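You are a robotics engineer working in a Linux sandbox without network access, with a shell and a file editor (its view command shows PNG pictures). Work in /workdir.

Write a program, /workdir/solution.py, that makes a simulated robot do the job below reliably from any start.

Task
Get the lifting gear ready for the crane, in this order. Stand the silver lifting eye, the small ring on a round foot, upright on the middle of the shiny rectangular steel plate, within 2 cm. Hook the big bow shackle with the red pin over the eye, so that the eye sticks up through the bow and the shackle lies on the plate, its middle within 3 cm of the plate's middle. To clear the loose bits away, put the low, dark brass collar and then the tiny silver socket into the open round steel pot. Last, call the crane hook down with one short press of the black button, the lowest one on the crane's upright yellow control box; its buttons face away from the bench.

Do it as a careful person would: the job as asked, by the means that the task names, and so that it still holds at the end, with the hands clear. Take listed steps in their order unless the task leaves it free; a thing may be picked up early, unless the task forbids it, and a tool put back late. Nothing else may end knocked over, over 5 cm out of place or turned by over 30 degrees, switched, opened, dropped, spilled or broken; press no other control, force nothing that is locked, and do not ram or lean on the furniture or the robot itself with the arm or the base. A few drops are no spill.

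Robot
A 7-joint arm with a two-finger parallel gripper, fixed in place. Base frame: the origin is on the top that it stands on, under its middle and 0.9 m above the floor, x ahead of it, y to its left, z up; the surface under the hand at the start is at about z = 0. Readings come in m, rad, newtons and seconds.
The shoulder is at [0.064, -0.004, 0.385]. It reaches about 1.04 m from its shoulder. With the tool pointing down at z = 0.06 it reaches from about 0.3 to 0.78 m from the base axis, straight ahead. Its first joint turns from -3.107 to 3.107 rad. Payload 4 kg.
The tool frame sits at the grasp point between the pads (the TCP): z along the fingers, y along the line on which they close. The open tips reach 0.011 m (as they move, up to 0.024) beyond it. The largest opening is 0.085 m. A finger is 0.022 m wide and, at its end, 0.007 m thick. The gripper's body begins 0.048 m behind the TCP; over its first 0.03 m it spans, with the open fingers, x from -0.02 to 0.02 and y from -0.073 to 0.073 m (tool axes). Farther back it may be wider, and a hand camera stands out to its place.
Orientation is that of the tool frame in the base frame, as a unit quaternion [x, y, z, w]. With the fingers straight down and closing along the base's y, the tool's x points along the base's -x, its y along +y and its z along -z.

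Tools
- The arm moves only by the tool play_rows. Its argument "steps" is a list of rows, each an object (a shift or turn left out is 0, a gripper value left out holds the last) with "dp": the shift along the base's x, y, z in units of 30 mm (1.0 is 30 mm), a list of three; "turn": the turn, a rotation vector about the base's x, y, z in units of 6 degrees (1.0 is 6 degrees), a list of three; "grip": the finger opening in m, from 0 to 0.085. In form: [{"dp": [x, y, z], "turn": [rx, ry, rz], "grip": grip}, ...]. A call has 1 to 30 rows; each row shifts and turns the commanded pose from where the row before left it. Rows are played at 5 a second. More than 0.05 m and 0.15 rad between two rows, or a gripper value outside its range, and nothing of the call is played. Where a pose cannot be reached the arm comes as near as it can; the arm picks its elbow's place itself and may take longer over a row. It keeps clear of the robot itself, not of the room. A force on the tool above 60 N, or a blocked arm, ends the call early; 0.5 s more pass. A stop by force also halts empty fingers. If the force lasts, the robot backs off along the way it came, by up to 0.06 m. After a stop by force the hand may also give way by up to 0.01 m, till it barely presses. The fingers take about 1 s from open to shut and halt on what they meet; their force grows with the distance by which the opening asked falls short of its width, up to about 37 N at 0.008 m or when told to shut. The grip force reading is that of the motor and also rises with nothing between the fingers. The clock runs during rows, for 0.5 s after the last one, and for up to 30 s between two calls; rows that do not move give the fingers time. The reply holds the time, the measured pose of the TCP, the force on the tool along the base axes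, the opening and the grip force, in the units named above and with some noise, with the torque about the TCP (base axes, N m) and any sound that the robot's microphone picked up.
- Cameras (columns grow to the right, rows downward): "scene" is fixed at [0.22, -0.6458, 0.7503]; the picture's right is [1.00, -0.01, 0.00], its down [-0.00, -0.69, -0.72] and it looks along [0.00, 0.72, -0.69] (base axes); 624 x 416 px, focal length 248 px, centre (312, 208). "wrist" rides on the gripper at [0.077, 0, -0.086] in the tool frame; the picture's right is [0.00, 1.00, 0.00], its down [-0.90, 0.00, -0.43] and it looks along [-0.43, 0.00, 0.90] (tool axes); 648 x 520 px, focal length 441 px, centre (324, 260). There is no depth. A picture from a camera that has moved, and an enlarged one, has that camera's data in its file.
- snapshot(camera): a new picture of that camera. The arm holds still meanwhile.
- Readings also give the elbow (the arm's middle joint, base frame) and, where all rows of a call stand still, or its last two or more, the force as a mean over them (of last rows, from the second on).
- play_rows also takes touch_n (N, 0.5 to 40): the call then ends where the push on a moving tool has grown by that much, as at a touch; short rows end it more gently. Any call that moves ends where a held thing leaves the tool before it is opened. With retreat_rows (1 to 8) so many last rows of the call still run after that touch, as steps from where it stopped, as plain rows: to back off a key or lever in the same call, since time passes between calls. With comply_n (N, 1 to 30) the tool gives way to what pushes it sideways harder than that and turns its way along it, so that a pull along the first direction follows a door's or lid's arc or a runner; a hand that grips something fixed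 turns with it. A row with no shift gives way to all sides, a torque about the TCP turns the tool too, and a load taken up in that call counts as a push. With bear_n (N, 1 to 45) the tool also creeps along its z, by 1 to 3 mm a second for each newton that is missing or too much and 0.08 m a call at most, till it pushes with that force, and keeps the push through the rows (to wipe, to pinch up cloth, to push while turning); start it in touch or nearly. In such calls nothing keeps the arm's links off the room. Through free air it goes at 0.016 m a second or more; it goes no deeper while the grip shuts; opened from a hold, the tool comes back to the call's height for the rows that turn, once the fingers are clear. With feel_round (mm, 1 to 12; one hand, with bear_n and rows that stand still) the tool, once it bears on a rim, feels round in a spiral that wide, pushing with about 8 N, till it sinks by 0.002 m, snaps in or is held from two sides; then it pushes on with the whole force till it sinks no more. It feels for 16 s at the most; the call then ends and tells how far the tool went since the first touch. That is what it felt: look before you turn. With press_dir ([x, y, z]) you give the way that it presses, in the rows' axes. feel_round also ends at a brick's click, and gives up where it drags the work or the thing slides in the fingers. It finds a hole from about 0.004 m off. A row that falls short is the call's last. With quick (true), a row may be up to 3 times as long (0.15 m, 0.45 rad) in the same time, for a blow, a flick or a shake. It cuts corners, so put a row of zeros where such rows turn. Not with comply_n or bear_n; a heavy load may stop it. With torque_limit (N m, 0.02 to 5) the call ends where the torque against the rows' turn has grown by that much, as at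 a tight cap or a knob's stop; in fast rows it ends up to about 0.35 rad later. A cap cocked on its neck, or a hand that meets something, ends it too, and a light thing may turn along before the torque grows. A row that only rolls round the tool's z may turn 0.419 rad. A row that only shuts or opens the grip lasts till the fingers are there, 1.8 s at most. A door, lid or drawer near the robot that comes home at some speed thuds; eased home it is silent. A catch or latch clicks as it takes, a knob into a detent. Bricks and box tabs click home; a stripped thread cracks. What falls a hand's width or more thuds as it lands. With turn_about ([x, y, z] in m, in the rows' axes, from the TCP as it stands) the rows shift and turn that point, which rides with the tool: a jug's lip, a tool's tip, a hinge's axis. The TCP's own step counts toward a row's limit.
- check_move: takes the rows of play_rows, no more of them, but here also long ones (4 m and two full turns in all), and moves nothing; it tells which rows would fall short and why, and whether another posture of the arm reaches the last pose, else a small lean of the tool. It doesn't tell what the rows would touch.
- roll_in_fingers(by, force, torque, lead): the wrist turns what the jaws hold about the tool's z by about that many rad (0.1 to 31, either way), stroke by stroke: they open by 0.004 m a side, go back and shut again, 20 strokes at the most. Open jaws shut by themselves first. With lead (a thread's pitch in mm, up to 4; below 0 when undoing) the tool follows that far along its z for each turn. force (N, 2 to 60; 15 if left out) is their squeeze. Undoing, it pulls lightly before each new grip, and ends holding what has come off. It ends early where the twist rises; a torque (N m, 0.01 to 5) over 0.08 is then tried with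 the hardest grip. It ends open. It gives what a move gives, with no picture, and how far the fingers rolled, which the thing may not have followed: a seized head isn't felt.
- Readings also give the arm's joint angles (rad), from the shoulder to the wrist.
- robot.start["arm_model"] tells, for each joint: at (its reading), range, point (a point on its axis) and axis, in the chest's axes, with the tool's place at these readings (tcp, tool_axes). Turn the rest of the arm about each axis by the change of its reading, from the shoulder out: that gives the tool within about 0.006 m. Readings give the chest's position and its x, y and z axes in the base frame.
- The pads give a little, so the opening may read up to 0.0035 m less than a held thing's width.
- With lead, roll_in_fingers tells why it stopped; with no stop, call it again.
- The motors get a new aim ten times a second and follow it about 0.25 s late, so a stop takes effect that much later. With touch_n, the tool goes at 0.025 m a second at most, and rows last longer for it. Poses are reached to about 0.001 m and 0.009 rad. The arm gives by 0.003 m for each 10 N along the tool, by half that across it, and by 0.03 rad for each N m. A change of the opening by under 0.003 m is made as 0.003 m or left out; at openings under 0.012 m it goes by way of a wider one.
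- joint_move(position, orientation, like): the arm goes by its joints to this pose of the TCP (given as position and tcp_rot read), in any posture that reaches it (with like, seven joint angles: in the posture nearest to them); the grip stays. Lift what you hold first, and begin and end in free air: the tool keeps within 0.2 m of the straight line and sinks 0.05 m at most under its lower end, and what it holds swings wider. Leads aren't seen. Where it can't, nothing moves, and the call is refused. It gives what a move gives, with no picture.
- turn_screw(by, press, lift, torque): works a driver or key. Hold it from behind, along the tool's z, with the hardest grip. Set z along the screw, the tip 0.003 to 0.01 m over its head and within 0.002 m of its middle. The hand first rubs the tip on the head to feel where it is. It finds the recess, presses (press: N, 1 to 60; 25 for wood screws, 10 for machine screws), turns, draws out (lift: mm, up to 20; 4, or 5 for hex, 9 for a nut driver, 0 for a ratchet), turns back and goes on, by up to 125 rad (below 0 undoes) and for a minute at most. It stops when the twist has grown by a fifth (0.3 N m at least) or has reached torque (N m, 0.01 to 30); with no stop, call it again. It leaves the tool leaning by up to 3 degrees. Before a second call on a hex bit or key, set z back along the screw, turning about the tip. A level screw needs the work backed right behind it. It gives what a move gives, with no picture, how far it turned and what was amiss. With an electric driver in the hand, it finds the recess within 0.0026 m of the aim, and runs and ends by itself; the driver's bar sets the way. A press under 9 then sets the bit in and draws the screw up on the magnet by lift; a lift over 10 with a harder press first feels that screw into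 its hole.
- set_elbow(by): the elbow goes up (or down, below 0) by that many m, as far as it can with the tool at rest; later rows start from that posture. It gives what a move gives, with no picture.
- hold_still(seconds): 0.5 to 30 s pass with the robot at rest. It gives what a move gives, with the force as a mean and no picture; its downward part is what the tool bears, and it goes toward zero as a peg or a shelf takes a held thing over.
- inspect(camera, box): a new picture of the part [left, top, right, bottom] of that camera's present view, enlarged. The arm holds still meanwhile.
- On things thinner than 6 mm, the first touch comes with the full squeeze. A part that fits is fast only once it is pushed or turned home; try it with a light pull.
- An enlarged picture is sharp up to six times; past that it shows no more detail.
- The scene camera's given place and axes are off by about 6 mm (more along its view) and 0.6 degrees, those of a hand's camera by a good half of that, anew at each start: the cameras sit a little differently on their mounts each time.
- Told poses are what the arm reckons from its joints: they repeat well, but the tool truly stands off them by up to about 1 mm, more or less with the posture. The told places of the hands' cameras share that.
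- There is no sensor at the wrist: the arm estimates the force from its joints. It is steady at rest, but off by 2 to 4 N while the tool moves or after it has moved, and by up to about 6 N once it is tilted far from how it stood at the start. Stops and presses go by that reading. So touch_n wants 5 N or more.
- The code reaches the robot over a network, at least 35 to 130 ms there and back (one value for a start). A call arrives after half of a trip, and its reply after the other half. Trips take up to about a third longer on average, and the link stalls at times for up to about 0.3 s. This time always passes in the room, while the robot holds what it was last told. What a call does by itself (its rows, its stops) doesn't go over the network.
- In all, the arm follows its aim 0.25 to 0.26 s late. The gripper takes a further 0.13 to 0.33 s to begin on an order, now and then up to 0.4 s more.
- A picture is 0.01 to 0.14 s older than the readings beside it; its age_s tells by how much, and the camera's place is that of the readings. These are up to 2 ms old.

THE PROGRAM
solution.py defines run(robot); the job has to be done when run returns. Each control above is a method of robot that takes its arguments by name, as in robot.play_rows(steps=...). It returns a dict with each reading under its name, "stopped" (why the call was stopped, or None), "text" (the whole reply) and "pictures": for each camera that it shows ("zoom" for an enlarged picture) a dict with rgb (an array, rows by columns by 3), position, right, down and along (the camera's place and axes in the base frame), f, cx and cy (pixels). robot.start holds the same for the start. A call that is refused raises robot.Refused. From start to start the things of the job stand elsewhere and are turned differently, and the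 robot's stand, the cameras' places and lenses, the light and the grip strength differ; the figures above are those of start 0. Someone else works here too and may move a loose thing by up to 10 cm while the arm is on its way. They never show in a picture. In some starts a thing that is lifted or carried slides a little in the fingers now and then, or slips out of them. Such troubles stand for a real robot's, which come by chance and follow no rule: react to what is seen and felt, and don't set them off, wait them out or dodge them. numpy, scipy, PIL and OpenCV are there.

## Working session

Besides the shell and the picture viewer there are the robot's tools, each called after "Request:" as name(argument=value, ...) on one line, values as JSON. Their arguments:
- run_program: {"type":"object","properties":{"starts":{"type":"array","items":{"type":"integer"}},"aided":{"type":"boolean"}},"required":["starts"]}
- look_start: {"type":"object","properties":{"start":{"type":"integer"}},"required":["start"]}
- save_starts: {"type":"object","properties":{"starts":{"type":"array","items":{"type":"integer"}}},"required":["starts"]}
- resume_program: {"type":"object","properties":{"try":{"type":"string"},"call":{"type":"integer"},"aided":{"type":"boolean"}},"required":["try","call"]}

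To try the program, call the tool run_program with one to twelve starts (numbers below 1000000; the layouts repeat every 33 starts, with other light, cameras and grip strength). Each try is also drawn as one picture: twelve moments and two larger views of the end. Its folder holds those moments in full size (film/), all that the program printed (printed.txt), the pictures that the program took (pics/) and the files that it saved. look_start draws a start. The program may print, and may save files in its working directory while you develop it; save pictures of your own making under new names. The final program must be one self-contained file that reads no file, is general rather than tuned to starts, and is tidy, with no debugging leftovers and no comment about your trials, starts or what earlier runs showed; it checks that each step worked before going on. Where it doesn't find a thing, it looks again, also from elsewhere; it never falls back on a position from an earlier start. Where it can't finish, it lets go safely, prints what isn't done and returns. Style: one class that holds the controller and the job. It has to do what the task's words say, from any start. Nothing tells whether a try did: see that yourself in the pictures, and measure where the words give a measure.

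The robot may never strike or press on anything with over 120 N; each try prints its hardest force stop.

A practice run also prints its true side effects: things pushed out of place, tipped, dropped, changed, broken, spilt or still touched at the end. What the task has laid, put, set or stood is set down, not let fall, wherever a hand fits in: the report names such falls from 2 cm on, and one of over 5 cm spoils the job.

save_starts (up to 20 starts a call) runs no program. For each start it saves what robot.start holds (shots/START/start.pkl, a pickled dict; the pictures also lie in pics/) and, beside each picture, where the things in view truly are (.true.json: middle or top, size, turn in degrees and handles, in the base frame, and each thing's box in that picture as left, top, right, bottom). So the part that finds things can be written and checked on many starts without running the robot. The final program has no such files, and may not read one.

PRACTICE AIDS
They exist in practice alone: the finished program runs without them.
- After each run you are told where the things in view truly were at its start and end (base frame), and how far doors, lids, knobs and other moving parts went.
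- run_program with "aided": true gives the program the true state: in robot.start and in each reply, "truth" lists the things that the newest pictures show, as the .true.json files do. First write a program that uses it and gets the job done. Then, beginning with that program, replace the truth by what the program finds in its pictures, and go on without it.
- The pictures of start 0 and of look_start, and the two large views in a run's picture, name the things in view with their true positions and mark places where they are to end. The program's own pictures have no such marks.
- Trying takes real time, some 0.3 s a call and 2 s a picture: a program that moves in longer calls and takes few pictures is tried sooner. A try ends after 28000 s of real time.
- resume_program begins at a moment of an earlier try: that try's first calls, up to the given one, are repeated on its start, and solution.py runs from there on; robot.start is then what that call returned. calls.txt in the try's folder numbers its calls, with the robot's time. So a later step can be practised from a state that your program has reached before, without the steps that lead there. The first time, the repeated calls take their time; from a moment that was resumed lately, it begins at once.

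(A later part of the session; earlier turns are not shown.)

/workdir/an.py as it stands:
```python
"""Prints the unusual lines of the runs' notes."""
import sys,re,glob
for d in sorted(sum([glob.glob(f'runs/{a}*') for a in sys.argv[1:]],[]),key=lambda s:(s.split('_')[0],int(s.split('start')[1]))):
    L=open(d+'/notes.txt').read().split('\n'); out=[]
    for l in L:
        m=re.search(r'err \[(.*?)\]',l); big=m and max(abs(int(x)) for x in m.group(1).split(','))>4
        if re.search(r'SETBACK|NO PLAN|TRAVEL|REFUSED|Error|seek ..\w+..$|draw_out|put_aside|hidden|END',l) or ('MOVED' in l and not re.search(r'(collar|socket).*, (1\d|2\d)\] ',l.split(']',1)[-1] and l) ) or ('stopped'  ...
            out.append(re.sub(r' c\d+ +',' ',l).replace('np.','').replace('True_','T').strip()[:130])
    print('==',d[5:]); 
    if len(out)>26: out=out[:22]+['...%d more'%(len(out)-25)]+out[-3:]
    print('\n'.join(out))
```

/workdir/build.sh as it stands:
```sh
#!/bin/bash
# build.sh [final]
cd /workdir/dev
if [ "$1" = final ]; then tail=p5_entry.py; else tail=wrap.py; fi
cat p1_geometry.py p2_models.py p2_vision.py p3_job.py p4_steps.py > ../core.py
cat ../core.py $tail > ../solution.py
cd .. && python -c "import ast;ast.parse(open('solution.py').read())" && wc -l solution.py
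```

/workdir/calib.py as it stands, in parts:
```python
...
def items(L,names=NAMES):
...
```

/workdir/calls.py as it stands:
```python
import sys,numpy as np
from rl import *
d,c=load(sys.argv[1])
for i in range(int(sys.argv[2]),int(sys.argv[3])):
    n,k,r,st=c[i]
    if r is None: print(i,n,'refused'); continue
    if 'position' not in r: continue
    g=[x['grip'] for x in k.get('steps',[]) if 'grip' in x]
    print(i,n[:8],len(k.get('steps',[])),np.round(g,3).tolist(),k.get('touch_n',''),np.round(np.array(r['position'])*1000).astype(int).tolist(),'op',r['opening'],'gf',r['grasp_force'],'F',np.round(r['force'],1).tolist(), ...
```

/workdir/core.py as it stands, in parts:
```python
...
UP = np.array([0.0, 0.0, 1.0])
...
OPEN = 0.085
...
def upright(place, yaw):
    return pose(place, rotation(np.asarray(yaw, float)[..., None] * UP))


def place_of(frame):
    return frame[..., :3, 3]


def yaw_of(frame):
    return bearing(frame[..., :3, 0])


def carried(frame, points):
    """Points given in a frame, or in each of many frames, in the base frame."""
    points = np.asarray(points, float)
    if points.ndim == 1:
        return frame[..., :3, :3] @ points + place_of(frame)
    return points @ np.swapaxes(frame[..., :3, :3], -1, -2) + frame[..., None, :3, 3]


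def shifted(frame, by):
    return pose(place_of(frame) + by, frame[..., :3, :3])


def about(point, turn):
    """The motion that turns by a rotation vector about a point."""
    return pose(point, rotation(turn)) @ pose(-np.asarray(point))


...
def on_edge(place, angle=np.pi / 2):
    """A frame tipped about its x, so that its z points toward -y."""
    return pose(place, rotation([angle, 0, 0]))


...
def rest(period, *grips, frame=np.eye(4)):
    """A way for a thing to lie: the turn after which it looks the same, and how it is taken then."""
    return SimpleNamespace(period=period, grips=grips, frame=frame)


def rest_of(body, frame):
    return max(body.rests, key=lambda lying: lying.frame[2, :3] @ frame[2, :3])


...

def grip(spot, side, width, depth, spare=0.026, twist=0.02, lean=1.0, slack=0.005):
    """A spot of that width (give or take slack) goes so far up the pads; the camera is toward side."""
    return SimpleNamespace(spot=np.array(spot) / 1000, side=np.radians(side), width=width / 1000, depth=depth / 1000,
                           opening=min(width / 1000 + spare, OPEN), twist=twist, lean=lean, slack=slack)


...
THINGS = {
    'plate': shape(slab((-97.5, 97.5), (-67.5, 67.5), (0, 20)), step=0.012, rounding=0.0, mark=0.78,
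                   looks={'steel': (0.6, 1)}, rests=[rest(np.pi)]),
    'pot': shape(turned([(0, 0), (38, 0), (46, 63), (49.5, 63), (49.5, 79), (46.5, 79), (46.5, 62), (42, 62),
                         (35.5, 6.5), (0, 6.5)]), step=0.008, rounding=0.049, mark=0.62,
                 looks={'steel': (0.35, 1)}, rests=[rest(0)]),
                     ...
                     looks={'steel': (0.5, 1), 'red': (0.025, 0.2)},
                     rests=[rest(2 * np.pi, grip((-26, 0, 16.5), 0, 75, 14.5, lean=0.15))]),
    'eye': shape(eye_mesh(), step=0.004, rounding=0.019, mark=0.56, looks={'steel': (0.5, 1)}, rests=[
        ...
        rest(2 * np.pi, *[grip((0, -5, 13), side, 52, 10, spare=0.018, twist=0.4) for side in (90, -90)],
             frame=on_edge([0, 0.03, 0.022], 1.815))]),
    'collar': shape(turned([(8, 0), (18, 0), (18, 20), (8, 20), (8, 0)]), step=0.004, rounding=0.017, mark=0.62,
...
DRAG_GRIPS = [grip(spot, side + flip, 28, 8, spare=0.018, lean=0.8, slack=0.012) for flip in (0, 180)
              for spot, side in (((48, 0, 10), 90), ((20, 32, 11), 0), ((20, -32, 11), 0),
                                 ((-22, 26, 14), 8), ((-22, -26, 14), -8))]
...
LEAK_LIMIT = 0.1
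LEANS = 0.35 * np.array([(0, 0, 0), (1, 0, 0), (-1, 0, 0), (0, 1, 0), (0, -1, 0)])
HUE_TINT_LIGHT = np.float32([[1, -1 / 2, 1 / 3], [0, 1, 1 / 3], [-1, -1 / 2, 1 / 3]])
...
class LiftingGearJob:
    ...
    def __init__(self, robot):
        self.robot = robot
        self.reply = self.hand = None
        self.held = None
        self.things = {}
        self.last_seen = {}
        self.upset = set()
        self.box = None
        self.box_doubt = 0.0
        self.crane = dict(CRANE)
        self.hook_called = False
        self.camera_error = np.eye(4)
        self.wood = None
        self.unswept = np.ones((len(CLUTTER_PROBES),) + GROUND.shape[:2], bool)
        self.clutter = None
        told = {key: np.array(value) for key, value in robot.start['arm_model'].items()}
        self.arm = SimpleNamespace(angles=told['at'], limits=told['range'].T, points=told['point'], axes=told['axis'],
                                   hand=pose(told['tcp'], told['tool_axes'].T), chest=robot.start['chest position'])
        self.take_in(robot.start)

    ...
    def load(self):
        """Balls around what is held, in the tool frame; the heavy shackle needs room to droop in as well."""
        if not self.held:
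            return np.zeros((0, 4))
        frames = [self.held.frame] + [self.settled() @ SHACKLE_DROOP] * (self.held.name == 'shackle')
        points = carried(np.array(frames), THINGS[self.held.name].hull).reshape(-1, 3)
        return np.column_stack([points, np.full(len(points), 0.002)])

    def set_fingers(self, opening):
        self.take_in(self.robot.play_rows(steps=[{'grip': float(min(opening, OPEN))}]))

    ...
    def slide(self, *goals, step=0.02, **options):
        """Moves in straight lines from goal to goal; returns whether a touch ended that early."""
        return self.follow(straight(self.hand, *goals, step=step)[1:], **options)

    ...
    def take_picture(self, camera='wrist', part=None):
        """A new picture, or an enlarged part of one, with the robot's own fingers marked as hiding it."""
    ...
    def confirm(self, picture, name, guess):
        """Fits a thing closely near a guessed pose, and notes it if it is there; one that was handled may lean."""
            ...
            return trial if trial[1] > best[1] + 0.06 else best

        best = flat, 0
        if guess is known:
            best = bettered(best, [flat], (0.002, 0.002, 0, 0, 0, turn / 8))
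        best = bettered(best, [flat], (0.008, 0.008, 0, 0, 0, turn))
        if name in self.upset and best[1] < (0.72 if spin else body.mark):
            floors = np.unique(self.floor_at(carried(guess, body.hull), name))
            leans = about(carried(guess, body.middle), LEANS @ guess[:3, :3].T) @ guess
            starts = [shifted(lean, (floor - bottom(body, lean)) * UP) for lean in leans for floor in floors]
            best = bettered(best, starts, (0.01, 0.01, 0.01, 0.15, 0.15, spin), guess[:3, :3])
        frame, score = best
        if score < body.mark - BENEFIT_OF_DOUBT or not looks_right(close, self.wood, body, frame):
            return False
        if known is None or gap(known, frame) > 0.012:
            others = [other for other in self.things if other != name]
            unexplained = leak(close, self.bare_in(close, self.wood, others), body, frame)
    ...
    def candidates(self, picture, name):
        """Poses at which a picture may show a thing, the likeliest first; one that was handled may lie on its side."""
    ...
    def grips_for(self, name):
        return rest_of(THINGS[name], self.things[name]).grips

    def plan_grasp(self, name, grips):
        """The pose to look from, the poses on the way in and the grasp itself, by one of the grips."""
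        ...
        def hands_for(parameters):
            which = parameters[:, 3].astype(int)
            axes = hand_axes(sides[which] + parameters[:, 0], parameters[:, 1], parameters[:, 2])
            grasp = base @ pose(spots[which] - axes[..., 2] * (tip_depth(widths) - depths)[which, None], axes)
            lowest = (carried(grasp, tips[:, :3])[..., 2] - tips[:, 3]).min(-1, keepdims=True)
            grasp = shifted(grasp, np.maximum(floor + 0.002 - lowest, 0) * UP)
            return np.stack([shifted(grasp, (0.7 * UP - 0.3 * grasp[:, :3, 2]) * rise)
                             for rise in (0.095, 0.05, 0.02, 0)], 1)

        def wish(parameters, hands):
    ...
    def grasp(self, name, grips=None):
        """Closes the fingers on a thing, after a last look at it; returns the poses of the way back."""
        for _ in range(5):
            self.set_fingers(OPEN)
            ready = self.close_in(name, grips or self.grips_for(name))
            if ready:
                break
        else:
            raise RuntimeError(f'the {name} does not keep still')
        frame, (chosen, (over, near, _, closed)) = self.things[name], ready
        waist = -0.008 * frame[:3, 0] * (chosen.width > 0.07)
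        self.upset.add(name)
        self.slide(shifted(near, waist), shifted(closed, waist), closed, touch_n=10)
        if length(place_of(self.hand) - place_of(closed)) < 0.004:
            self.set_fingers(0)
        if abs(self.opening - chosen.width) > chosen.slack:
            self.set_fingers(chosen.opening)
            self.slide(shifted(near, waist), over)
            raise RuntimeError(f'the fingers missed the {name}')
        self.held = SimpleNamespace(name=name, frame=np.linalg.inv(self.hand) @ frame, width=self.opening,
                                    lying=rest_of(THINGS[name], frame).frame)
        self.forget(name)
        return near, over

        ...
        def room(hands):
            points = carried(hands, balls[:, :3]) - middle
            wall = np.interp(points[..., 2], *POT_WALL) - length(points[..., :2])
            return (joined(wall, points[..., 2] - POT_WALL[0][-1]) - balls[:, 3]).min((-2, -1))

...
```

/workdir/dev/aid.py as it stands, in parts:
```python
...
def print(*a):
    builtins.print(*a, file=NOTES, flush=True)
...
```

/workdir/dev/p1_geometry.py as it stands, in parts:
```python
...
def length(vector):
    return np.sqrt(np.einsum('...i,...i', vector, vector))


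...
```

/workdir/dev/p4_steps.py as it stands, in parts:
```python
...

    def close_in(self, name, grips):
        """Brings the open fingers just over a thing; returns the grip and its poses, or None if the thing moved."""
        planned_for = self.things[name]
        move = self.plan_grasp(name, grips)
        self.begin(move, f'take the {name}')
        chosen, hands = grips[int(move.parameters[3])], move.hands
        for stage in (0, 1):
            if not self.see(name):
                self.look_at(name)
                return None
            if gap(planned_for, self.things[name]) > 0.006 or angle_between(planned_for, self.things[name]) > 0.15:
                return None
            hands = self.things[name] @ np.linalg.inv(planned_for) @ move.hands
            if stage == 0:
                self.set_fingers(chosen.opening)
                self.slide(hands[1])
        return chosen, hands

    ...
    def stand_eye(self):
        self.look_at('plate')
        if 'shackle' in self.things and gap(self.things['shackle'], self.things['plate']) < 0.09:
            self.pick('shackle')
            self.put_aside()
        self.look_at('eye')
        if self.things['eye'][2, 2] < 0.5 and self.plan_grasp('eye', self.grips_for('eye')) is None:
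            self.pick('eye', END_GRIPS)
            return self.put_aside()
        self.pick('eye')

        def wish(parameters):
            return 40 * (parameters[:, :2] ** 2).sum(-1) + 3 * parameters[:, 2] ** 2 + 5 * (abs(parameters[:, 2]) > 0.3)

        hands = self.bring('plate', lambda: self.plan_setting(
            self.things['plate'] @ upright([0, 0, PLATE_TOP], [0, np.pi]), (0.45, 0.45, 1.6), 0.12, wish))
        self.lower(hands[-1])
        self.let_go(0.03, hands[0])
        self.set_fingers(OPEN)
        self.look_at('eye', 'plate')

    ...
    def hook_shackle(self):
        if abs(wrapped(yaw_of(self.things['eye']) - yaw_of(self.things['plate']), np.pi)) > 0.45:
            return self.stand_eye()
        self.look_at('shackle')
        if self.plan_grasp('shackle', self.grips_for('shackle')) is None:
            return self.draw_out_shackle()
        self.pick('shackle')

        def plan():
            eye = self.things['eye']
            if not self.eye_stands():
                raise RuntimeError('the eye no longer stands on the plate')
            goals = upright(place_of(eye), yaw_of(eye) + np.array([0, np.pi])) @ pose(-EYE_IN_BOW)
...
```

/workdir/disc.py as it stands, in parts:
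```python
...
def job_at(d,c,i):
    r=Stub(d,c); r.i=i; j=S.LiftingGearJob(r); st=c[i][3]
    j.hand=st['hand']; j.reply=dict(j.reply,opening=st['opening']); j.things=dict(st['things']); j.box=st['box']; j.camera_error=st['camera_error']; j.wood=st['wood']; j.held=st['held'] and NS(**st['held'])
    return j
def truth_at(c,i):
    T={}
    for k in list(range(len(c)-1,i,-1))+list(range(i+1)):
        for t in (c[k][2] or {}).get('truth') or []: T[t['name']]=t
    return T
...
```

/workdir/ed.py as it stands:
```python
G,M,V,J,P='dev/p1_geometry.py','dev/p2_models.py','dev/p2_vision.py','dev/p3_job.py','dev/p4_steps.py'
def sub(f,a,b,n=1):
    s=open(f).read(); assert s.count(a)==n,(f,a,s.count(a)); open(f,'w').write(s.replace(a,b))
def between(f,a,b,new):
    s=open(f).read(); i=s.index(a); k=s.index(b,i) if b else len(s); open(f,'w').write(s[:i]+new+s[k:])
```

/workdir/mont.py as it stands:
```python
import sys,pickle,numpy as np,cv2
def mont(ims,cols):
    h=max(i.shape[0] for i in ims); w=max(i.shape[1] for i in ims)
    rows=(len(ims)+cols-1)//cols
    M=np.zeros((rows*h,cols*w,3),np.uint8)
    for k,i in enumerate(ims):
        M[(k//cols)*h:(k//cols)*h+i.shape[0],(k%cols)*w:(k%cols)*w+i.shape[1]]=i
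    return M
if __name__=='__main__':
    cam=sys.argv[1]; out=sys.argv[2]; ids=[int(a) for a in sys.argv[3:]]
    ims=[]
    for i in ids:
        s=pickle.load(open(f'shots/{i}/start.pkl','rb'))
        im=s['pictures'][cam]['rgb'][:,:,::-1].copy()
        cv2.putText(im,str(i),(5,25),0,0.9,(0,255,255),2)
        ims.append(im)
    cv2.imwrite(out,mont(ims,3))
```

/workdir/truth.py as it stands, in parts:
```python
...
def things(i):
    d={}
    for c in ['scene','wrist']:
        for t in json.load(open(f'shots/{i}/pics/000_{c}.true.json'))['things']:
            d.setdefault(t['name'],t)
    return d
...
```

View /workdir/view/m.png

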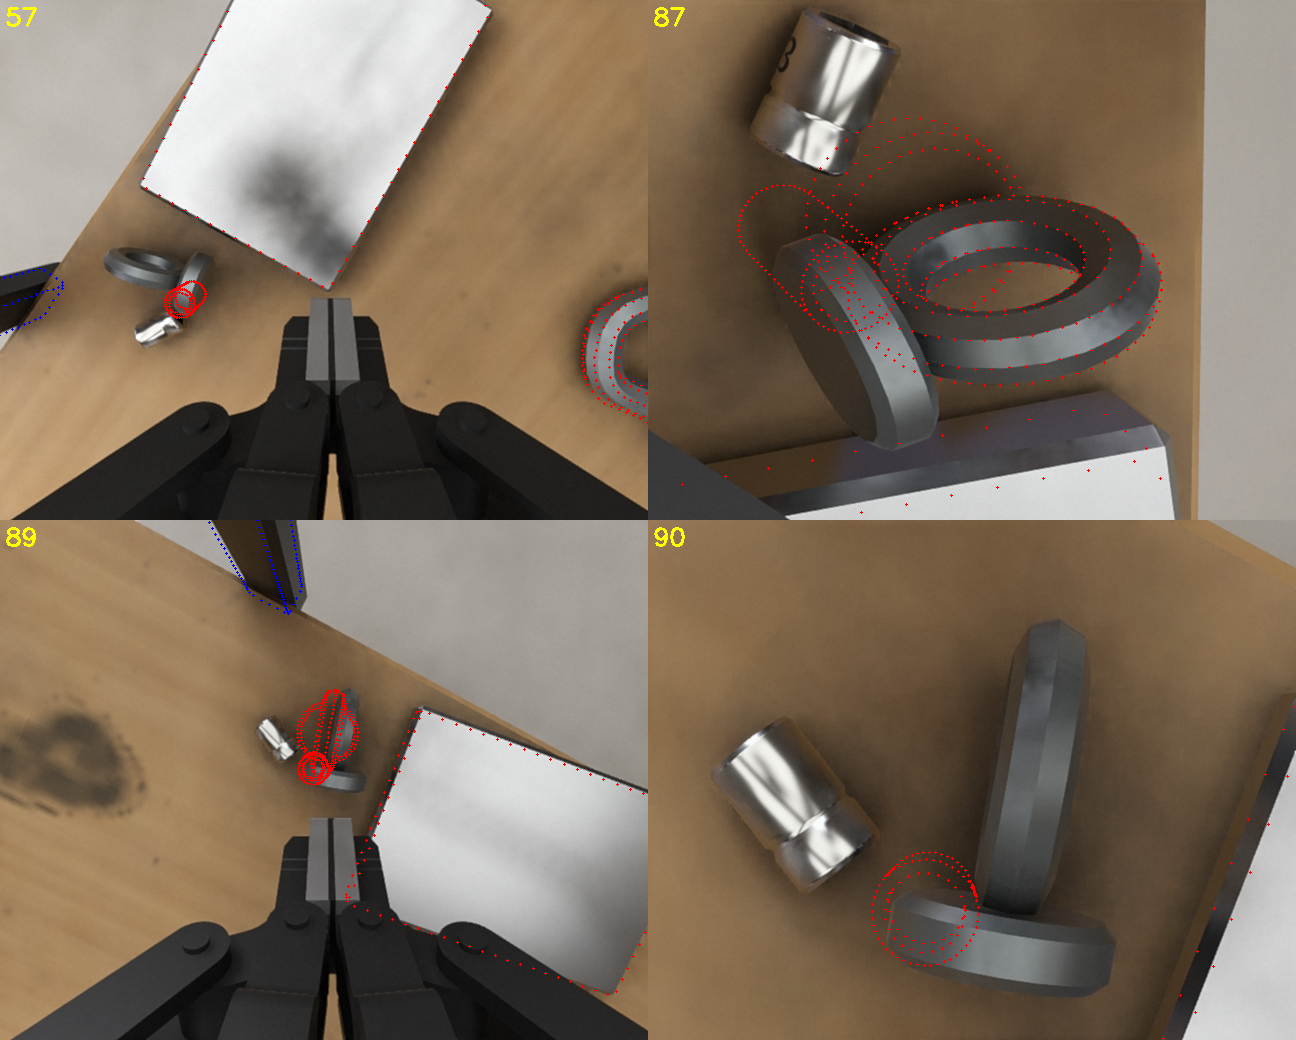

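```bash
cd /workdir; export OMP_NUM_THREADS=1 OPENBLAS_NUM_THREADS=1; python - <<'E'
from ed import *
sub(M,'''             frame=on_edge([0, 0.03, 0.022], 1.815))]),''','''             frame=on_edge([0, 0.03, 0.022], 1.815)),
        rest(2 * np.pi, *[grip((0, -6, 25), side, 13, 6) for side in (90, -90)],
             frame=on_edge([0, 0.03, 0.025]) @ upright([0, 0, 0], np.pi / 2))]),''')
sub(V,'LEANS = 0.35 * np.array([(0, 0, 0), (1, 0, 0), (-1, 0, 0), (0, 1, 0), (0, -1, 0)])','LEANS = 0.35 * np.array([(0, 0, 0), (1, 0, 0), (-1, 0, 0), (0, 1, 0), (0, -1, 0), (0, 0, 1), (0, 0, -1)])')
sub(J,'leans = about(carried(guess, body.middle), LEANS @ guess[:3, :3].T) @ guess','leans = about(carried(guess, body.middle), LEANS[:7 if spin else 5] @ guess[:3, :3].T) @ guess')
E
./build.sh; python - <<'E'
import time
from disc import *
from core import *
d,c=load('023_start2021')
for i in (57,61,63,86,89,92):
    j=job_at(d,c,i); j.things.pop('eye',None); j.upset={'eye'}; p=j.take_picture(); t=time.time()
    C=j.candidates(p,'eye'); out=[]
    for f in C[:3]:
        out.append((np.round(1000*(carried(f,[0,0,0.031])-[0.468,-0.289,0.025])).astype(int).tolist(),[r is rest_of(THINGS['eye'],f) for r in THINGS['eye'].rests].index(True)))
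    j.enlarged=lambda *a:p
    if c[i+1][0]=='inspect' and i in (86,89): j.robot.i=i+1; q=j.take_picture(part=[1]); j.enlarged=lambda *a:q
    ok=C and j.confirm(p,'eye',C[0]); f=j.things.get('eye')
    print(i,out,ok,ok and (np.round(1000*(carried(f,[0,0,0.031])-[0.468,-0.289,0.025])).tolist(),np.round(f[2,:3],2)),'%.1f s'%(time.time()-t))
E
awk '$1>=72 && $1<=120' runs/023_start2014/notes.txt | cut -c1-140;  python calls.py runs/023_start2014 88 93;  python calls.py runs/023_start2014 101 106
```

```text
1635 solution.py
57 [([-95, 64, 20], 2), ([-62, 67, 20], 2), ([-64, 43, 26], 0)] False False 6.6 s
61 [([0, 0, 0], 2)] True ([-0.0, -1.0, 0.0], array([1., 0., 0.])) 4.2 s
63 [([-121, 348, 0], 2), ([-86, 31, 10], 1), ([-66, 19, 20], 2)] False False 9.4 s
86 [([2, -2, 0], 2), ([8, 0, 6], 0)] True ([2.0, -2.0, 0.0], array([1., 0., 0.])) 12.1 s
89 [([1, -2, 0], 2)] True ([1.0, -1.0, 0.0], array([1., 0., 0.])) 4.9 s
92 [([1, -2, 0], 2), ([-53, -40, 26], 0)] True ([1.0, -2.0, 0.0], array([1., 0., 0.])) 6.1 s
 73 t118 c26   load shackle 0.31/0.71/0.61/0.48 [19, 1, 25] err [0, 0, 1] yaw -0 tilt 26/35 op 0.0749
 73 t118 c26 bring eye
 73 t118 c26   plan plan_setting [0.0, 0.0, -0.0, 0.36]
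 74 t118 c27 stopped stopped in row 11: the held thing left the tool; t [0.1, -1.8, -1.1]
 74 t122 c27 SETBACK the shackle slipped out of the fingers
 74 t122 c27 recover
 76 t124 c27 hook_shackle
 76 t124 c27 look_at shackle
 76 t124 c27 seek ['shackle']
 80 t129 c30   confirm shackle True 0.80  leak 0.00 err [0, -3, -1] yaw -0 tilt 0/3
 83 t132 c30   confirm shackle True 0.83/0.83   err [0, -1, -1] yaw 0 tilt 0/3
 83 t132 c31   plan plan_grasp [0.01, -0.0, -0.0, 0.88]
 83 t132 c31 grasp shackle
 84 t135 c32   plan plan_grasp [0.01, -0.0, -0.0, 0.09]
 86 t137 c32   confirm shackle True 0.85/0.85   err [-1, -1, -1] yaw 0 tilt 0/3
 89 t139 c32   confirm shackle True 0.82/0.82   err [-1, 0, -1] yaw 0 tilt 0/3
 90 t139 c32 stopped stopped in row 5: the force on the tool changed by [1.4, -0.8, 1.9]
 92 t145 c32 SETBACK the fingers missed the shackle
 92 t145 c32 recover
 93 t146 c32 hook_shackle
 93 t146 c32 look_at shackle
 96 t148 c32   confirm shackle True 0.83/0.84   err [0, -2, -1] yaw -0 tilt 0/3
 96 t148 c33   plan plan_grasp [0.01, -0.0, -0.0, 0.01]
 96 t148 c33 grasp shackle
 97 t150 c33   plan plan_grasp [0.01, -0.0, -0.0, 0.58]
 99 t152 c34   confirm shackle True 0.85/0.85   err [-1, -1, -1] yaw 0 tilt 0/3
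102 t154 c34   confirm shackle True 0.83/0.83   err [-1, 0, -1] yaw 0 tilt 0/3
103 t154 c34 stopped stopped in row 5: the force on the tool changed by [0.8, -2.0, 0.7]
105 t160 c34 SETBACK the fingers missed the shackle
105 t160 c34 recover
106 t161 c34 hook_shackle
106 t161 c34 look_at shackle
109 t163 c34   confirm shackle True 0.84/0.84   err [0, -1, -1] yaw -0 tilt 0/3
109 t163 c35   plan plan_grasp [0.01, -0.0, 0.0, 0.31]
109 t163 c35 grasp shackle
110 t165 c35   plan plan_grasp [0.01, -0.0, 0.0, 0.93]
112 t167 c35   confirm shackle True 0.85/0.85   err [-1, -1, -1] yaw 0 tilt 0/3
115 t169 c35   confirm shackle True 0.83/0.83   err [-1, 1, -1] yaw 0 tilt 0/3
119 t176 c35   load shackle 0.83/0.82/0.83/0.48 [25, 0, 17] err [-1, 1, 0] yaw 0 tilt 0/3 op 0.0749
119 t176 c35 bring eye
119 t176 c36   plan plan_setting [0.0, 0.02, -0.03, 0.8]
88 play_row 3 []  [301, -193, 67] op 0.0851 gf 0.0 F [1.6, -2.5, 1.0]  
90 play_row 5 [] 10 [298, -188, 25] op 0.0851 gf 0.1 F [1.4, -0.8, 1.9] stopped in row 5: the force on the tool  
91 play_row 1 [0.085]  [298, -188, 25] op 0.0851 gf 0.2 F [1.4, -0.9, 1.4]  
92 play_row 6 []  [301, -194, 112] op 0.0851 gf 0.1 F [2.7, -2.7, -1.1]  
101 play_row 3 []  [301, -194, 67] op 0.0851 gf 0.1 F [0.7, -1.1, -0.7]  
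103 play_row 5 [] 10 [298, -188, 25] op 0.0851 gf 0.0 F [0.8, -2.0, 0.7] stopped in row 5: the force on the tool  
104 play_row 1 [0.085]  [298, -188, 25] op 0.0851 gf 0.1 F [0.7, -2.1, 0.3]  
105 play_row 6 []  [302, -194, 112] op 0.0851 gf 0.1 F [1.6, -1.7, -0.7]  
```

```bash
cd /workdir; python rl.py 023_start2014 89 115; python - <<'E'
from disc import *
from core import *
d,c=load('023_start2014')
for i in (89,90,91,102,103,104,115,116,117,118):
    T=truth_at(c,i)['big bow shackle']; r=c[i][2]
    f=upright(np.array(T['centre'])*[1,1,0],np.radians(T['yaw']))
    print(i,c[i][0],T['centre'],T['yaw'],T['tilt'],'hand in shackle',np.round(1000*carried(np.linalg.inv(f),r['position']),1) if 'position' in r else '',r.get('force'),r.get('stopped'))
print([np.round(x['dp'],3).tolist() for x in c[90][1]['steps']])
print({k:np.round(place_of(v),3).tolist() for k,v in c[90][3]['things'].items()},yaw_of(c[90][3]['things']['plate']))
E
```

```text
89 snapshot [0.316, -0.216, 0.015] -59.0 3 hand in shackle  None None
90 play_rows [0.316, -0.216, 0.015] -59.0 3 hand in shackle [-33.6  -1.4  24.7] [1.4, -0.8, 1.9] stopped in row 5: the force on the tool changed by as much as was asked; the commanded pose now lies on the row's line, as far along as the tool got
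91 play_rows [0.316, -0.216, 0.015] -59.0 3 hand in shackle [-33.6  -1.4  24.9] [1.4, -0.9, 1.4] None
102 snapshot [0.316, -0.216, 0.015] -59.0 3 hand in shackle  None None
103 play_rows [0.316, -0.216, 0.015] -59.0 3 hand in shackle [-33.8  -0.8  24.8] [0.8, -2.0, 0.7] stopped in row 5: the force on the tool changed by as much as was asked; the commanded pose now lies on the row's line, as far along as the tool got
104 play_rows [0.316, -0.216, 0.015] -59.0 3 hand in shackle [-33.8  -1.1  24.9] [0.7, -2.1, 0.3] None
115 snapshot [0.316, -0.216, 0.015] -59.0 3 hand in shackle  None None
116 play_rows [0.316, -0.216, 0.015] -59.0 3 hand in shackle [-26.1  -0.2  16.8] [0.5, -1.7, 0.1] None
117 play_rows [0.316, -0.216, 0.014] -59.0 3 hand in shackle [-26.2  -0.6  17.2] [-2.0, -4.6, 0.0] None
118 play_rows [0.316, -0.215, 0.109] -59.0 3 hand in shackle [-26.6  -0.4 111.8] [1.3, -2.6, -13.0] None
[[-0.138, 0.186, -0.003], [-0.0, -0.0, -0.556], [-0.0, -0.0, -0.556], [-0.0, -0.0, -0.556], [0.137, -0.229, 0.0]]
{'collar': [0.721, -0.107, 0.0], 'plate': [0.184, -0.272, 0.0], 'socket': [0.394, -0.355, 0.0], 'pot': [0.767, -0.247, 0.0], 'eye': [0.183, -0.272, 0.02], 'shackle': [0.315, -0.216, 0.0]} 1.653245752537731
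```

View /workdir/view/m.png

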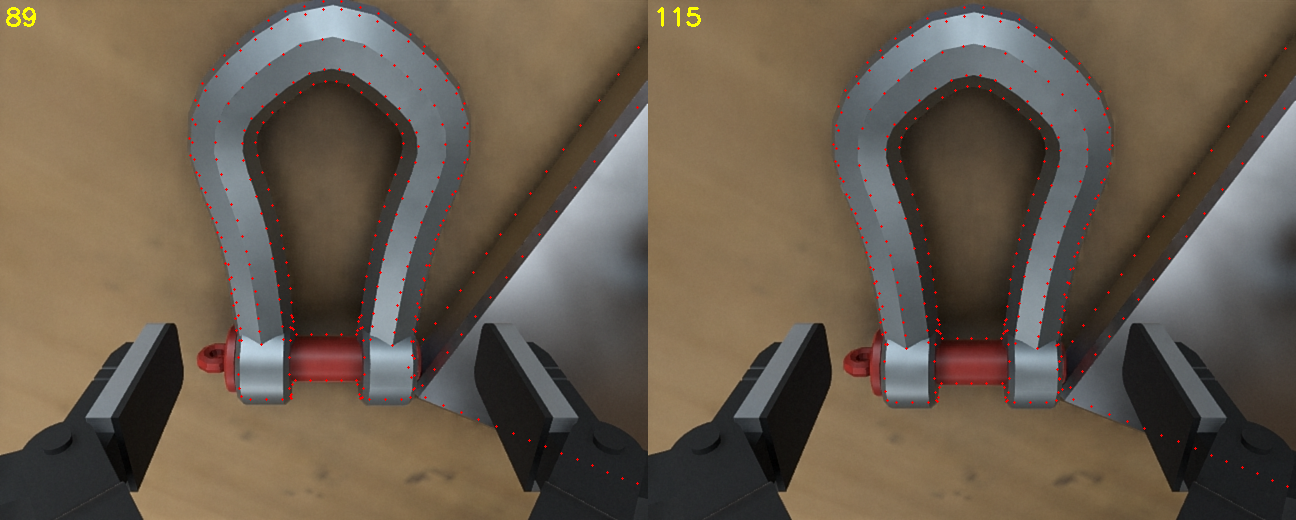

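```bash
cd /workdir; export OMP_NUM_THREADS=1 OPENBLAS_NUM_THREADS=1; python - <<'E'
from ed import *
sub(M,'''def grip(spot, side, width, depth, spare=0.026, twist=0.02, lean=1.0, slack=0.005):
    """A spot of that width (give or take slack) goes so far up the pads; the camera is toward side."""
    return SimpleNamespace(spot=np.array(spot) / 1000, side=np.radians(side), width=width / 1000, depth=depth / 1000,
                           opening=min(width / 1000 + spare, OPEN), twist=twist, lean=lean, slack=slack)
''','''def grip(spot, side, width, depth, spare=26, slack=5, waist=0, twist=0.02, lean=1.0):
    """A way to take a thing, from sizes in millimetres and a side in degrees.

    A spot of that width, give or take slack, goes so far up the pads, with the camera toward side.
    The fingers come down opened by spare more, and off the spot by waist along x, where there is more room.
    """
    return SimpleNamespace(spot=np.array(spot) / 1000, side=np.radians(side), width=width / 1000, depth=depth / 1000,
                           opening=min((width + spare) / 1000, OPEN), slack=slack / 1000, waist=waist / 1000,
                           twist=twist, lean=lean)
''')
import re
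s=open(M).read()
s=re.sub(r'(spare|slack)=(0\.\d+)',lambda m:'%s=%d'%(m[1],round(float(m[2])*1000)),s)
s=s.replace("75, 14.5, lean=0.15)","75, 14.5, waist=-8, lean=0.15)")
open(M,'w').write(s)
sub(P,'''            return np.stack([shifted(grasp, (0.7 * UP - 0.3 * grasp[:, :3, 2]) * rise)
                             for rise in (0.095, 0.05, 0.02, 0)], 1)
''','''            way_in = [shifted(grasp, (0.7 * UP - 0.3 * grasp[:, :3, 2]) * rise + first.waist * base[:3, 0])
                      for rise in (0.095, 0.05, 0.02, 0)]
            return np.stack(way_in + [grasp], 1)
''')
sub(P,'''        frame, (chosen, (over, near, _, closed)) = self.things[name], ready
        waist = -0.008 * frame[:3, 0] * (chosen.width > 0.07)
        self.upset.add(name)
        self.slide(shifted(near, waist), shifted(closed, waist), closed, touch_n=10)
''','''        frame, (chosen, (over, near, _, down, closed)) = self.things[name], ready
        self.upset.add(name)
        self.slide(near, down, closed, touch_n=10)
''')
sub(P,'''            self.slide(shifted(near, waist), over)
''','''            self.slide(near, over)
''')
E
./build.sh; grep -n "spare=\|slack=" dev/p2_models.py | cut -c1-150; sed -n 1,60p fuzz.py | cut -c1-220; python - <<'E'
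from disc import *
from core import *
d,c=load('023_start2014')
j=job_at(d,c,84); j.reply=dict(c[82][2] if 'joint angles' in c[82][2] else c[81][2]); print(j.plan_grasp('shackle',j.grips_for('shackle')), j.plan_grasp('shackle',DRAG_GRIPS) is not None)
E
```

```text
1640 solution.py
114:def grip(spot, side, width, depth, spare=26, slack=5, waist=0, twist=0.02, lean=1.0):
121:                           opening=min((width + spare) / 1000, OPEN), slack=slack / 1000, waist=waist / 1000,
138:        rest(2 * np.pi, *[grip((0, -5, 13), side, 52, 10, spare=18, twist=0.4) for side in (90, -90)],
145:        rest(np.pi, *[grip((0, 0, 29), side, 20, 8, twist=0.25, slack=7) for side in (0, 180)],
146:             *[grip((0, 0, 18), side, 35, 6, spare=13) for side in (90, -90)], frame=on_edge([0, 0.01, 0.018]))]),
150:        rest(2 * np.pi, *[grip((0, 0, 9), side, 18, 6, twist=0.35, slack=9) for side in (90, -90)],
151:             *[grip((0, 0, 9), side, 28, 6, spare=16, slack=11) for side in (0, 180)],
161:DRAG_GRIPS = [grip(spot, side + flip, 28, 8, spare=18, lean=0.8, slack=12) for flip in (0, 180)
164:END_GRIPS = [grip((0, 1.5, 8), side, 64, 6, spare=16, twist=0.2, slack=8) for side in (0, 180)]
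"""Kinematic mock with things dropped at random places, lying."""
import sys,time,numpy as np, core as S, kin as K
rng=np.random.default_rng(int(sys.argv[1])); S.ROUNDS=5
for rep in range(int(sys.argv[2])):
    i=int(rng.integers(33)); j=K.Job(K.Robot(i)); j.setup(i); n=sys.argv[3]; b=S.THINGS[n]
    src=S.place_of(j.W[n]); dst=S.place_of(j.W['plate' if n in ('eye','shackle') else 'pot'])
    for _ in range(100):
        p=src+rng.uniform(0,1)**2*(dst-src)+np.append(rng.normal(size=2)*(0.05 if n=='socket' else 0.03),0)
        f=S.upright(p,rng.uniform(-np.pi,np.pi))@b.rests[-1].frame
        j.things={k:v for k,v in j.W.items() if k!=n}; j.box=j.B
        if j.rooms(S.carried(f,b.hull),0)[0].min()>0.001 and j.on_bench(p-0.03*j.B[:3,1]): break
    if len(sys.argv)>4 and str(i) not in sys.argv[4:]: continue
    j.W[n]=f; j.things={}; j.box=None
    k={'eye':0,'shackle':1,'collar':2,'socket':3}[n]; st=j.steps
    if k: j.W['eye']=j.W['plate']@S.upright([0,0,0.02],0)
    if k>1: j.W['shackle']=j.W['eye']@S.pose(-S.EYE_IN_BOW)
    def noted(do):
        def f():
            try: do()
            except RuntimeError as e: j.notes.append(str(e)[-28:]); raise
        return f
    j.recover=lambda:S.LiftingGearJob.recover(j)
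    j.steps=lambda:[(a,b_,noted(c)) for a,b_,c in st()[k:k+1]]; j.give_up=lambda r:j.notes.insert(0,'FAIL')
    j.run(); near=min((round(float(S.block(v,*(S.THINGS[m].middle[:,None]+S.THINGS[m].size[:,None]*[-.5,.5]),S.THINGS[m].rounding)(S.carried(f,b.hull)).min()),3),m) for m,v in K.world(i)[0].items() if m!=n); bad=[x for x
    if bad: print(i,n,np.round(p[:2],2),'r %.2f'%S.length(p-S.SHOULDER*[1,1,0]),near,bad[:5],flush=True)
print('done',sys.argv)
namespace(parameters=array([ 0.01874656, -0.01819597, -0.04590817,  0.71585085]), hands=array([[[ 0.53214113, -0.84526384, -0.04852679,  0.29956641],
        [-0.84646027, -0.53237504, -0.00904555, -0.18811676],
        [-0.01818857,  0.04588951, -0.99878092,  0.1137651 ],
        [ 0.        ,  0.        ,  0.        ,  1.        ]],

       [[ 0.53214113, -0.84526384, -0.04852679,  0.2989113 ],
        [-0.84646027, -0.53237504, -0.00904555, -0.18823887],
        [-0.01818857,  0.04588951, -0.99878092,  0.06878156],
        [ 0.        ,  0.        ,  0.        ,  1.        ]],

       [[ 0.53214113, -0.84526384, -0.04852679,  0.29847456],
        [-0.84646027, -0.53237504, -0.00904555, -0.18832028],
        [-0.01818857,  0.04588951, -0.99878092,  0.03879253],
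        [ 0.        ,  0.        ,  0.        ,  1.        ]],

       [[ 0.53214113, -0.84526384, -0.04852679,  0.2981834 ],
        [-0.84646027, -0.53237504, -0.00904555, -0.18837456],
        [-0.01818857,  0.04588951, -0.99878092,  0.01879984],
        [ 0.        ,  0.        ,  0.        ,  1.        ]],

       [[ 0.53214113, -0.84526384, -0.04852679,  0.30231638],
        [-0.84646027, -0.53237504, -0.00904555, -0.19522426],
        [-0.01818857,  0.04588951, -0.99878092,  0.01879984],
        [ 0.        ,  0.        ,  0.        ,  1.        ]]])) True
```

```bash
cd /workdir; export OMP_NUM_THREADS=1 OPENBLAS_NUM_THREADS=1; python - <<'E'
from ed import *
sub(P,'''        self.slide(near, down, closed, touch_n=10)
        if length(place_of(self.hand) - place_of(closed)) < 0.004:
            self.set_fingers(0)
        if abs(self.opening - chosen.width) > chosen.slack:
''','''        self.slide(near, down, closed, touch_n=10)
        arrived = length(place_of(self.hand) - place_of(closed)) < 0.004
        self.hemmed_in = not arrived and grips is None
        if arrived:
            self.set_fingers(0)
        if not arrived or abs(self.opening - chosen.width) > chosen.slack:
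''')
sub(P,'''    def close_in(self''','''    def needs_room(self, name):
        """Whether a thing has to be moved before its proper grip can take it."""
        return self.hemmed_in or self.plan_grasp(name, self.grips_for(name)) is None

    def close_in(self''')
sub(P,"self.things['eye'][2, 2] < 0.5 and self.plan_grasp('eye', self.grips_for('eye')) is None:","self.things['eye'][2, 2] < 0.5 and self.needs_room('eye'):")
sub(P,"if self.plan_grasp('shackle', self.grips_for('shackle')) is None:","if self.needs_room('shackle'):")
sub(J,'''        self.upset = set()
''','''        self.upset = set()
        self.hemmed_in = False
''')
s=open('fuzz.py').read().replace('b.rests[-1].frame','b.rests[-1 if n!="eye" else 1+rep%2].frame').replace("print(i,n,","print(i,n,rep%2,")
open('fuzz.py','w').write(s)
E
./build.sh; (timeout 540 python fuzz.py 11 44 eye > o1.txt 2>&1 &); timeout 540 python fuzz.py 12 40 shackle > o2.txt 2>&1; sleep 5; cat o1.txt o2.txt | cut -c1-220
```

```text
1647 solution.py
done ['fuzz.py', '11', '44', 'eye']
20 shackle 0 [0.09 0.22] r 0.23 (0.12, 'plate') ['no plan_grasp', 'DRAG']
30 shackle 1 [0.17 0.39] r 0.40 (0.045, 'socket') ['no plan_grasp', 'DRAG']
15 shackle 1 [0.25 0.02] r 0.19 (0.065, 'plate') ['no plan_grasp', 'DRAG']
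20 shackle 1 [0.2  0.19] r 0.23 (0.046, 'plate') ['no plan_grasp', 'DRAG']
26 shackle 0 [ 0.04 -0.19] r 0.19 (0.083, 'plate') ['no plan_grasp', 'DRAG']
23 shackle 0 [ 0.39 -0.14] r 0.35 (0.016, 'plate') ['no plan_grasp', 'DRAG']
20 shackle 1 [0.29 0.21] r 0.31 (0.004, 'plate') ['no plan_grasp', 'DRAG']
done ['fuzz.py', '12', '40', 'shackle']
```

Request:
resume_program(try="023_start2021", call=53, aided=true)

```text
start 2021: the program ran to its end; ended at 514 s after 246 calls; force stops 0; side effects: none; picture: runs/024_start2021/film.png
truly, at the start (base frame, m): lifting eye middle [0.486, -0.027, 0.031], turned -46.0 degrees; jig plate middle [0.326, -0.274, 0.01], turned -173.0 degrees; big bow shackle middle [0.315, 0.025, 0.014], turned -90.0 degrees; brass collar middle [0.517, 0.07, 0.01], turned -26.0 degrees; oil pot middle [0.891, -0.219, 0.04], turned 81.0 degrees; socket middle [0.473, -0.266, 0.014], turned -164.0 degrees; crane hoist down button middle [0.558, -0.444, 0.16], slid to -0.0 (shut 0.0, open 0.005); micrometer middle [0.466, 0.144, 0.008], turned -3.0 degrees; dot marker stylus middle [0.83, 0.12, 0.174], slid to 0.0 (shut 0.0, open 0.058); dot marker mark button middle [0.745, 0.055, 0.059], slid to -0.0 (shut 0.0, open 0.005); paste tin middle [0.57, 0.33, 0.035], turned -3.0 degrees; dot marker power switch middle [0.905, 0.07, 0.065], turned to 0.0 degrees (shut 0.0, open 90.0)
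truly, at the end (base frame, m): lifting eye middle [0.324, -0.274, 0.051], turned 8.0 degrees; jig plate middle [0.326, -0.274, 0.01], turned -173.0 degrees; big bow shackle middle [0.338, -0.272, 0.034], turned -171.0 degrees; brass collar middle [0.882, -0.159, 0.016], turned -43.0 degrees; oil pot middle [0.891, -0.22, 0.04], turned 81.0 degrees; socket middle [0.504, -0.268, 0.008], turned 66.0 degrees; crane hoist down button middle [0.558, -0.444, 0.16], slid to -0.0 (shut 0.0, open 0.005); dot marker mark button middle [0.745, 0.055, 0.059], slid to -0.0 (shut 0.0, open 0.005); dot marker power switch middle [0.905, 0.07, 0.065], turned to 0.0 degrees (shut 0.0, open 90.0); dot marker stylus middle [0.83, 0.12, 0.174], slid to 0.0 (shut 0.0, open 0.058); crane hoist up button middle [0.558, -0.444, 0.23], slid to -0.0 (shut 0.0, open 0.005); crane emergency stop middle [0.558, -0.47, 0.31], slid to 0.0 (shut 0.0, open 0.012)
truly, parts that move: crane hoist down button slides from 0 (shut) to 5 (open) mm: -0 at the start, -0 to -0 on the way, -0 at the end; dot marker stylus slides from 0 (shut) to 58 (open) mm: 0 at the start, 0 to 0 on the way, 0 at the end; dot marker mark button slides from 0 (shut) to 5 (open) mm: -0 at the start, -0 to -0 on the way, -0 at the end; dot marker power switch turns from 0 (shut) to 90 (open) degrees: 0 at the start, 0 to 0 on the way, 0 at the end; crane emergency stop slides from 0 (shut) to 12 (open) mm: 0 at the start, 0 to 0 on the way, 0 at the end; crane hoist up button slides from 0 (shut) to 5 (open) mm: -0 at the start, -0 to -0 on the way, -0 at the end; main bench gauge drawer slides from 0 (shut) to 400 (open) mm: 0 at the start, 0 to 0 on the way, 0 at the end
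Not done: put the collar into the pot (there is no clear way to take the collar)
Not done: put the socket into the pot (there is no clear way to take the collar)
Not done: call the hook down (there is no clear way to take the collar)
```

```bash
cd /workdir; python an.py 024 | cut -c1-130; sed -n '/put_in_pot collar/,$p' runs/024_start2021/notes.txt | head -48 | cut -c1-150; grep -n "plan plan_grasp\|load eye\|lowered\|plan plan_setting" runs/024_start2021/notes.txt | head -8 | cut -c1-150
```

```text
== 024_start2021
6 t98 box scene True 0.68 [553, -448, 0] -1.0 err [-5, -4, 0]
103 t296 confirm plate hidden
128 t350 stopped stopped in row 5: the held thing left the tool; th [0.8, 1.0, 1.1]
128 t353 SETBACK the shackle slipped out of the fingers
130 t356 seek ['shackle']
180 t422 stopped stopped in row 22: the held thing left the tool; t [0.7, 2.4, 2.0]
180 t429 SETBACK the collar slipped out of the fingers
187 t437 confirm collar False 0.28/0.28/0.22/0.30/0.36/0.24   err [1, 1, 2] yaw 0 tilt 90/90
187 t437 seek ['collar']
197 t447 NO PLAN plan_grasp
197 t447 SETBACK there is no clear way to take the collar
205 t457 NO PLAN plan_grasp
205 t457 SETBACK there is no clear way to take the collar
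213 t467 NO PLAN plan_grasp
213 t467 SETBACK there is no clear way to take the collar
221 t478 NO PLAN plan_grasp
221 t478 SETBACK there is no clear way to take the collar
229 t488 NO PLAN plan_grasp
229 t488 SETBACK there is no clear way to take the collar
237 t498 NO PLAN plan_grasp
237 t498 SETBACK there is no clear way to take the collar
245 t508 NO PLAN plan_grasp
245 t508 SETBACK there is no clear way to take the collar
246 t514 END [T, T, False_, False_, False]
162 t397 c110 put_in_pot collar
162 t397 c110 look_at pot
165 t404 c110   confirm pot True 0.90/0.90   err [1, -2, 0] yaw 0 tilt 0/0
165 t404 c111 look_at collar
168 t409 c111   confirm collar True 0.80/0.80   err [2, -2, 0] yaw 0 tilt 0/0
168 t409 c111 grasp collar
169 t410 c112   plan plan_grasp [0.81, 0.01, 0.0, 0.26]
172 t412 c112   confirm collar True 0.79/0.79   err [2, -1, 0] yaw 0 tilt 0/0
176 t415 c112   confirm collar True 0.81/0.81   err [1, -1, 0] yaw 0 tilt 0/0
179 t422 c112   load collar  [0, 1, 33] err [0, -1, 0] yaw 0 tilt 1/1 op 0.0313
179 t422 c112 bring pot
179 t422 c113   plan plan_release [2.81, -0.59, 0.0, 0.01, -0.0, 0.05]
180 t422 c114 stopped stopped in row 22: the held thing left the tool; t [0.7, 2.4, 2.0]
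180 t429 c114 SETBACK the collar slipped out of the fingers
180 t429 c114 recover
182 t431 c114 put_in_pot collar
182 t431 c114 look_at pot
185 t437 c114   confirm pot True 0.90/0.90   err [2, -2, 0] yaw 0 tilt 0/0
185 t437 c114 trace collar
187 t437 c115   confirm collar False 0.28/0.28/0.22/0.30/0.36/0.24   err [1, 1, 2] yaw 0 tilt 90/90
187 t437 c115 seek ['collar']
190 t440 c116   confirm collar True 0.68  leak 0.01 err [3, -1, 2] yaw 0 tilt 90/90
190 t440 c116 put_in_pot collar
190 t440 c116 look_at pot
193 t443 c116   confirm pot True 0.90/0.90   err [1, -2, 0] yaw 0 tilt 0/0
193 t443 c116 look_at collar
196 t445 c117   confirm collar True 0.60/0.62/0.69/0.44/0.51/0.44/0.64   err [1, -1, 2] yaw 0 tilt 91/90
196 t445 c117 grasp collar
197 t447 c121   NO PLAN plan_grasp
197 t447 c121 SETBACK there is no clear way to take the collar
197 t447 c121 recover
198 t453 c121 put_in_pot collar
198 t453 c121 look_at pot
201 t454 c121   confirm pot True 0.90/0.90   err [1, -2, 0] yaw 0 tilt 0/0
201 t454 c121 look_at collar
204 t456 c122   confirm collar True 0.64/0.64   err [2, -1, 2] yaw 0 tilt 90/90
204 t456 c122 grasp collar
205 t457 c126   NO PLAN plan_grasp
205 t457 c126 SETBACK there is no clear way to take the collar
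205 t457 c126 recover
206 t463 c126 put_in_pot collar
206 t463 c126 look_at pot
209 t464 c126   confirm pot True 0.90/0.90   err [1, -2, 0] yaw 0 tilt 0/0
209 t464 c126 look_at collar
212 t466 c127   confirm collar True 0.62/0.63   err [2, -1, 2] yaw 0 tilt 90/90
212 t466 c127 grasp collar
213 t467 c130   NO PLAN plan_grasp
213 t467 c130 SETBACK there is no clear way to take the collar
49: 89 t268 c92   plan plan_grasp [-0.01, 0.11, -0.02, 0.8]
51: 90 t270 c93   plan plan_grasp [-0.0, 0.11, -0.02, 0.09]
54:101 t290 c94   load eye  [36, 1, 22] err [1, -1, 0] yaw -44 tilt 90/90 op 0.0128
56:101 t290 c95   plan plan_setting [0.0, -0.21, 0.03, 0.65]
57:102 t296 c96   load eye  [36, 1, 22] err [0, 0, 1] yaw -1 tilt 12/12 op 0.0128
62:108 t317 c98   lowered 5 [-0.7, 0.7, -5.0]
70:117 t332 c100   plan plan_grasp [0.0, 0.0, 0.0, 0.5]
72:118 t334 c100   plan plan_grasp [0.0, 0.0, -0.0, 0.49]
```

```bash
cd /workdir; python rl.py 024_start2021 186 195
```

```text
(no output)
```

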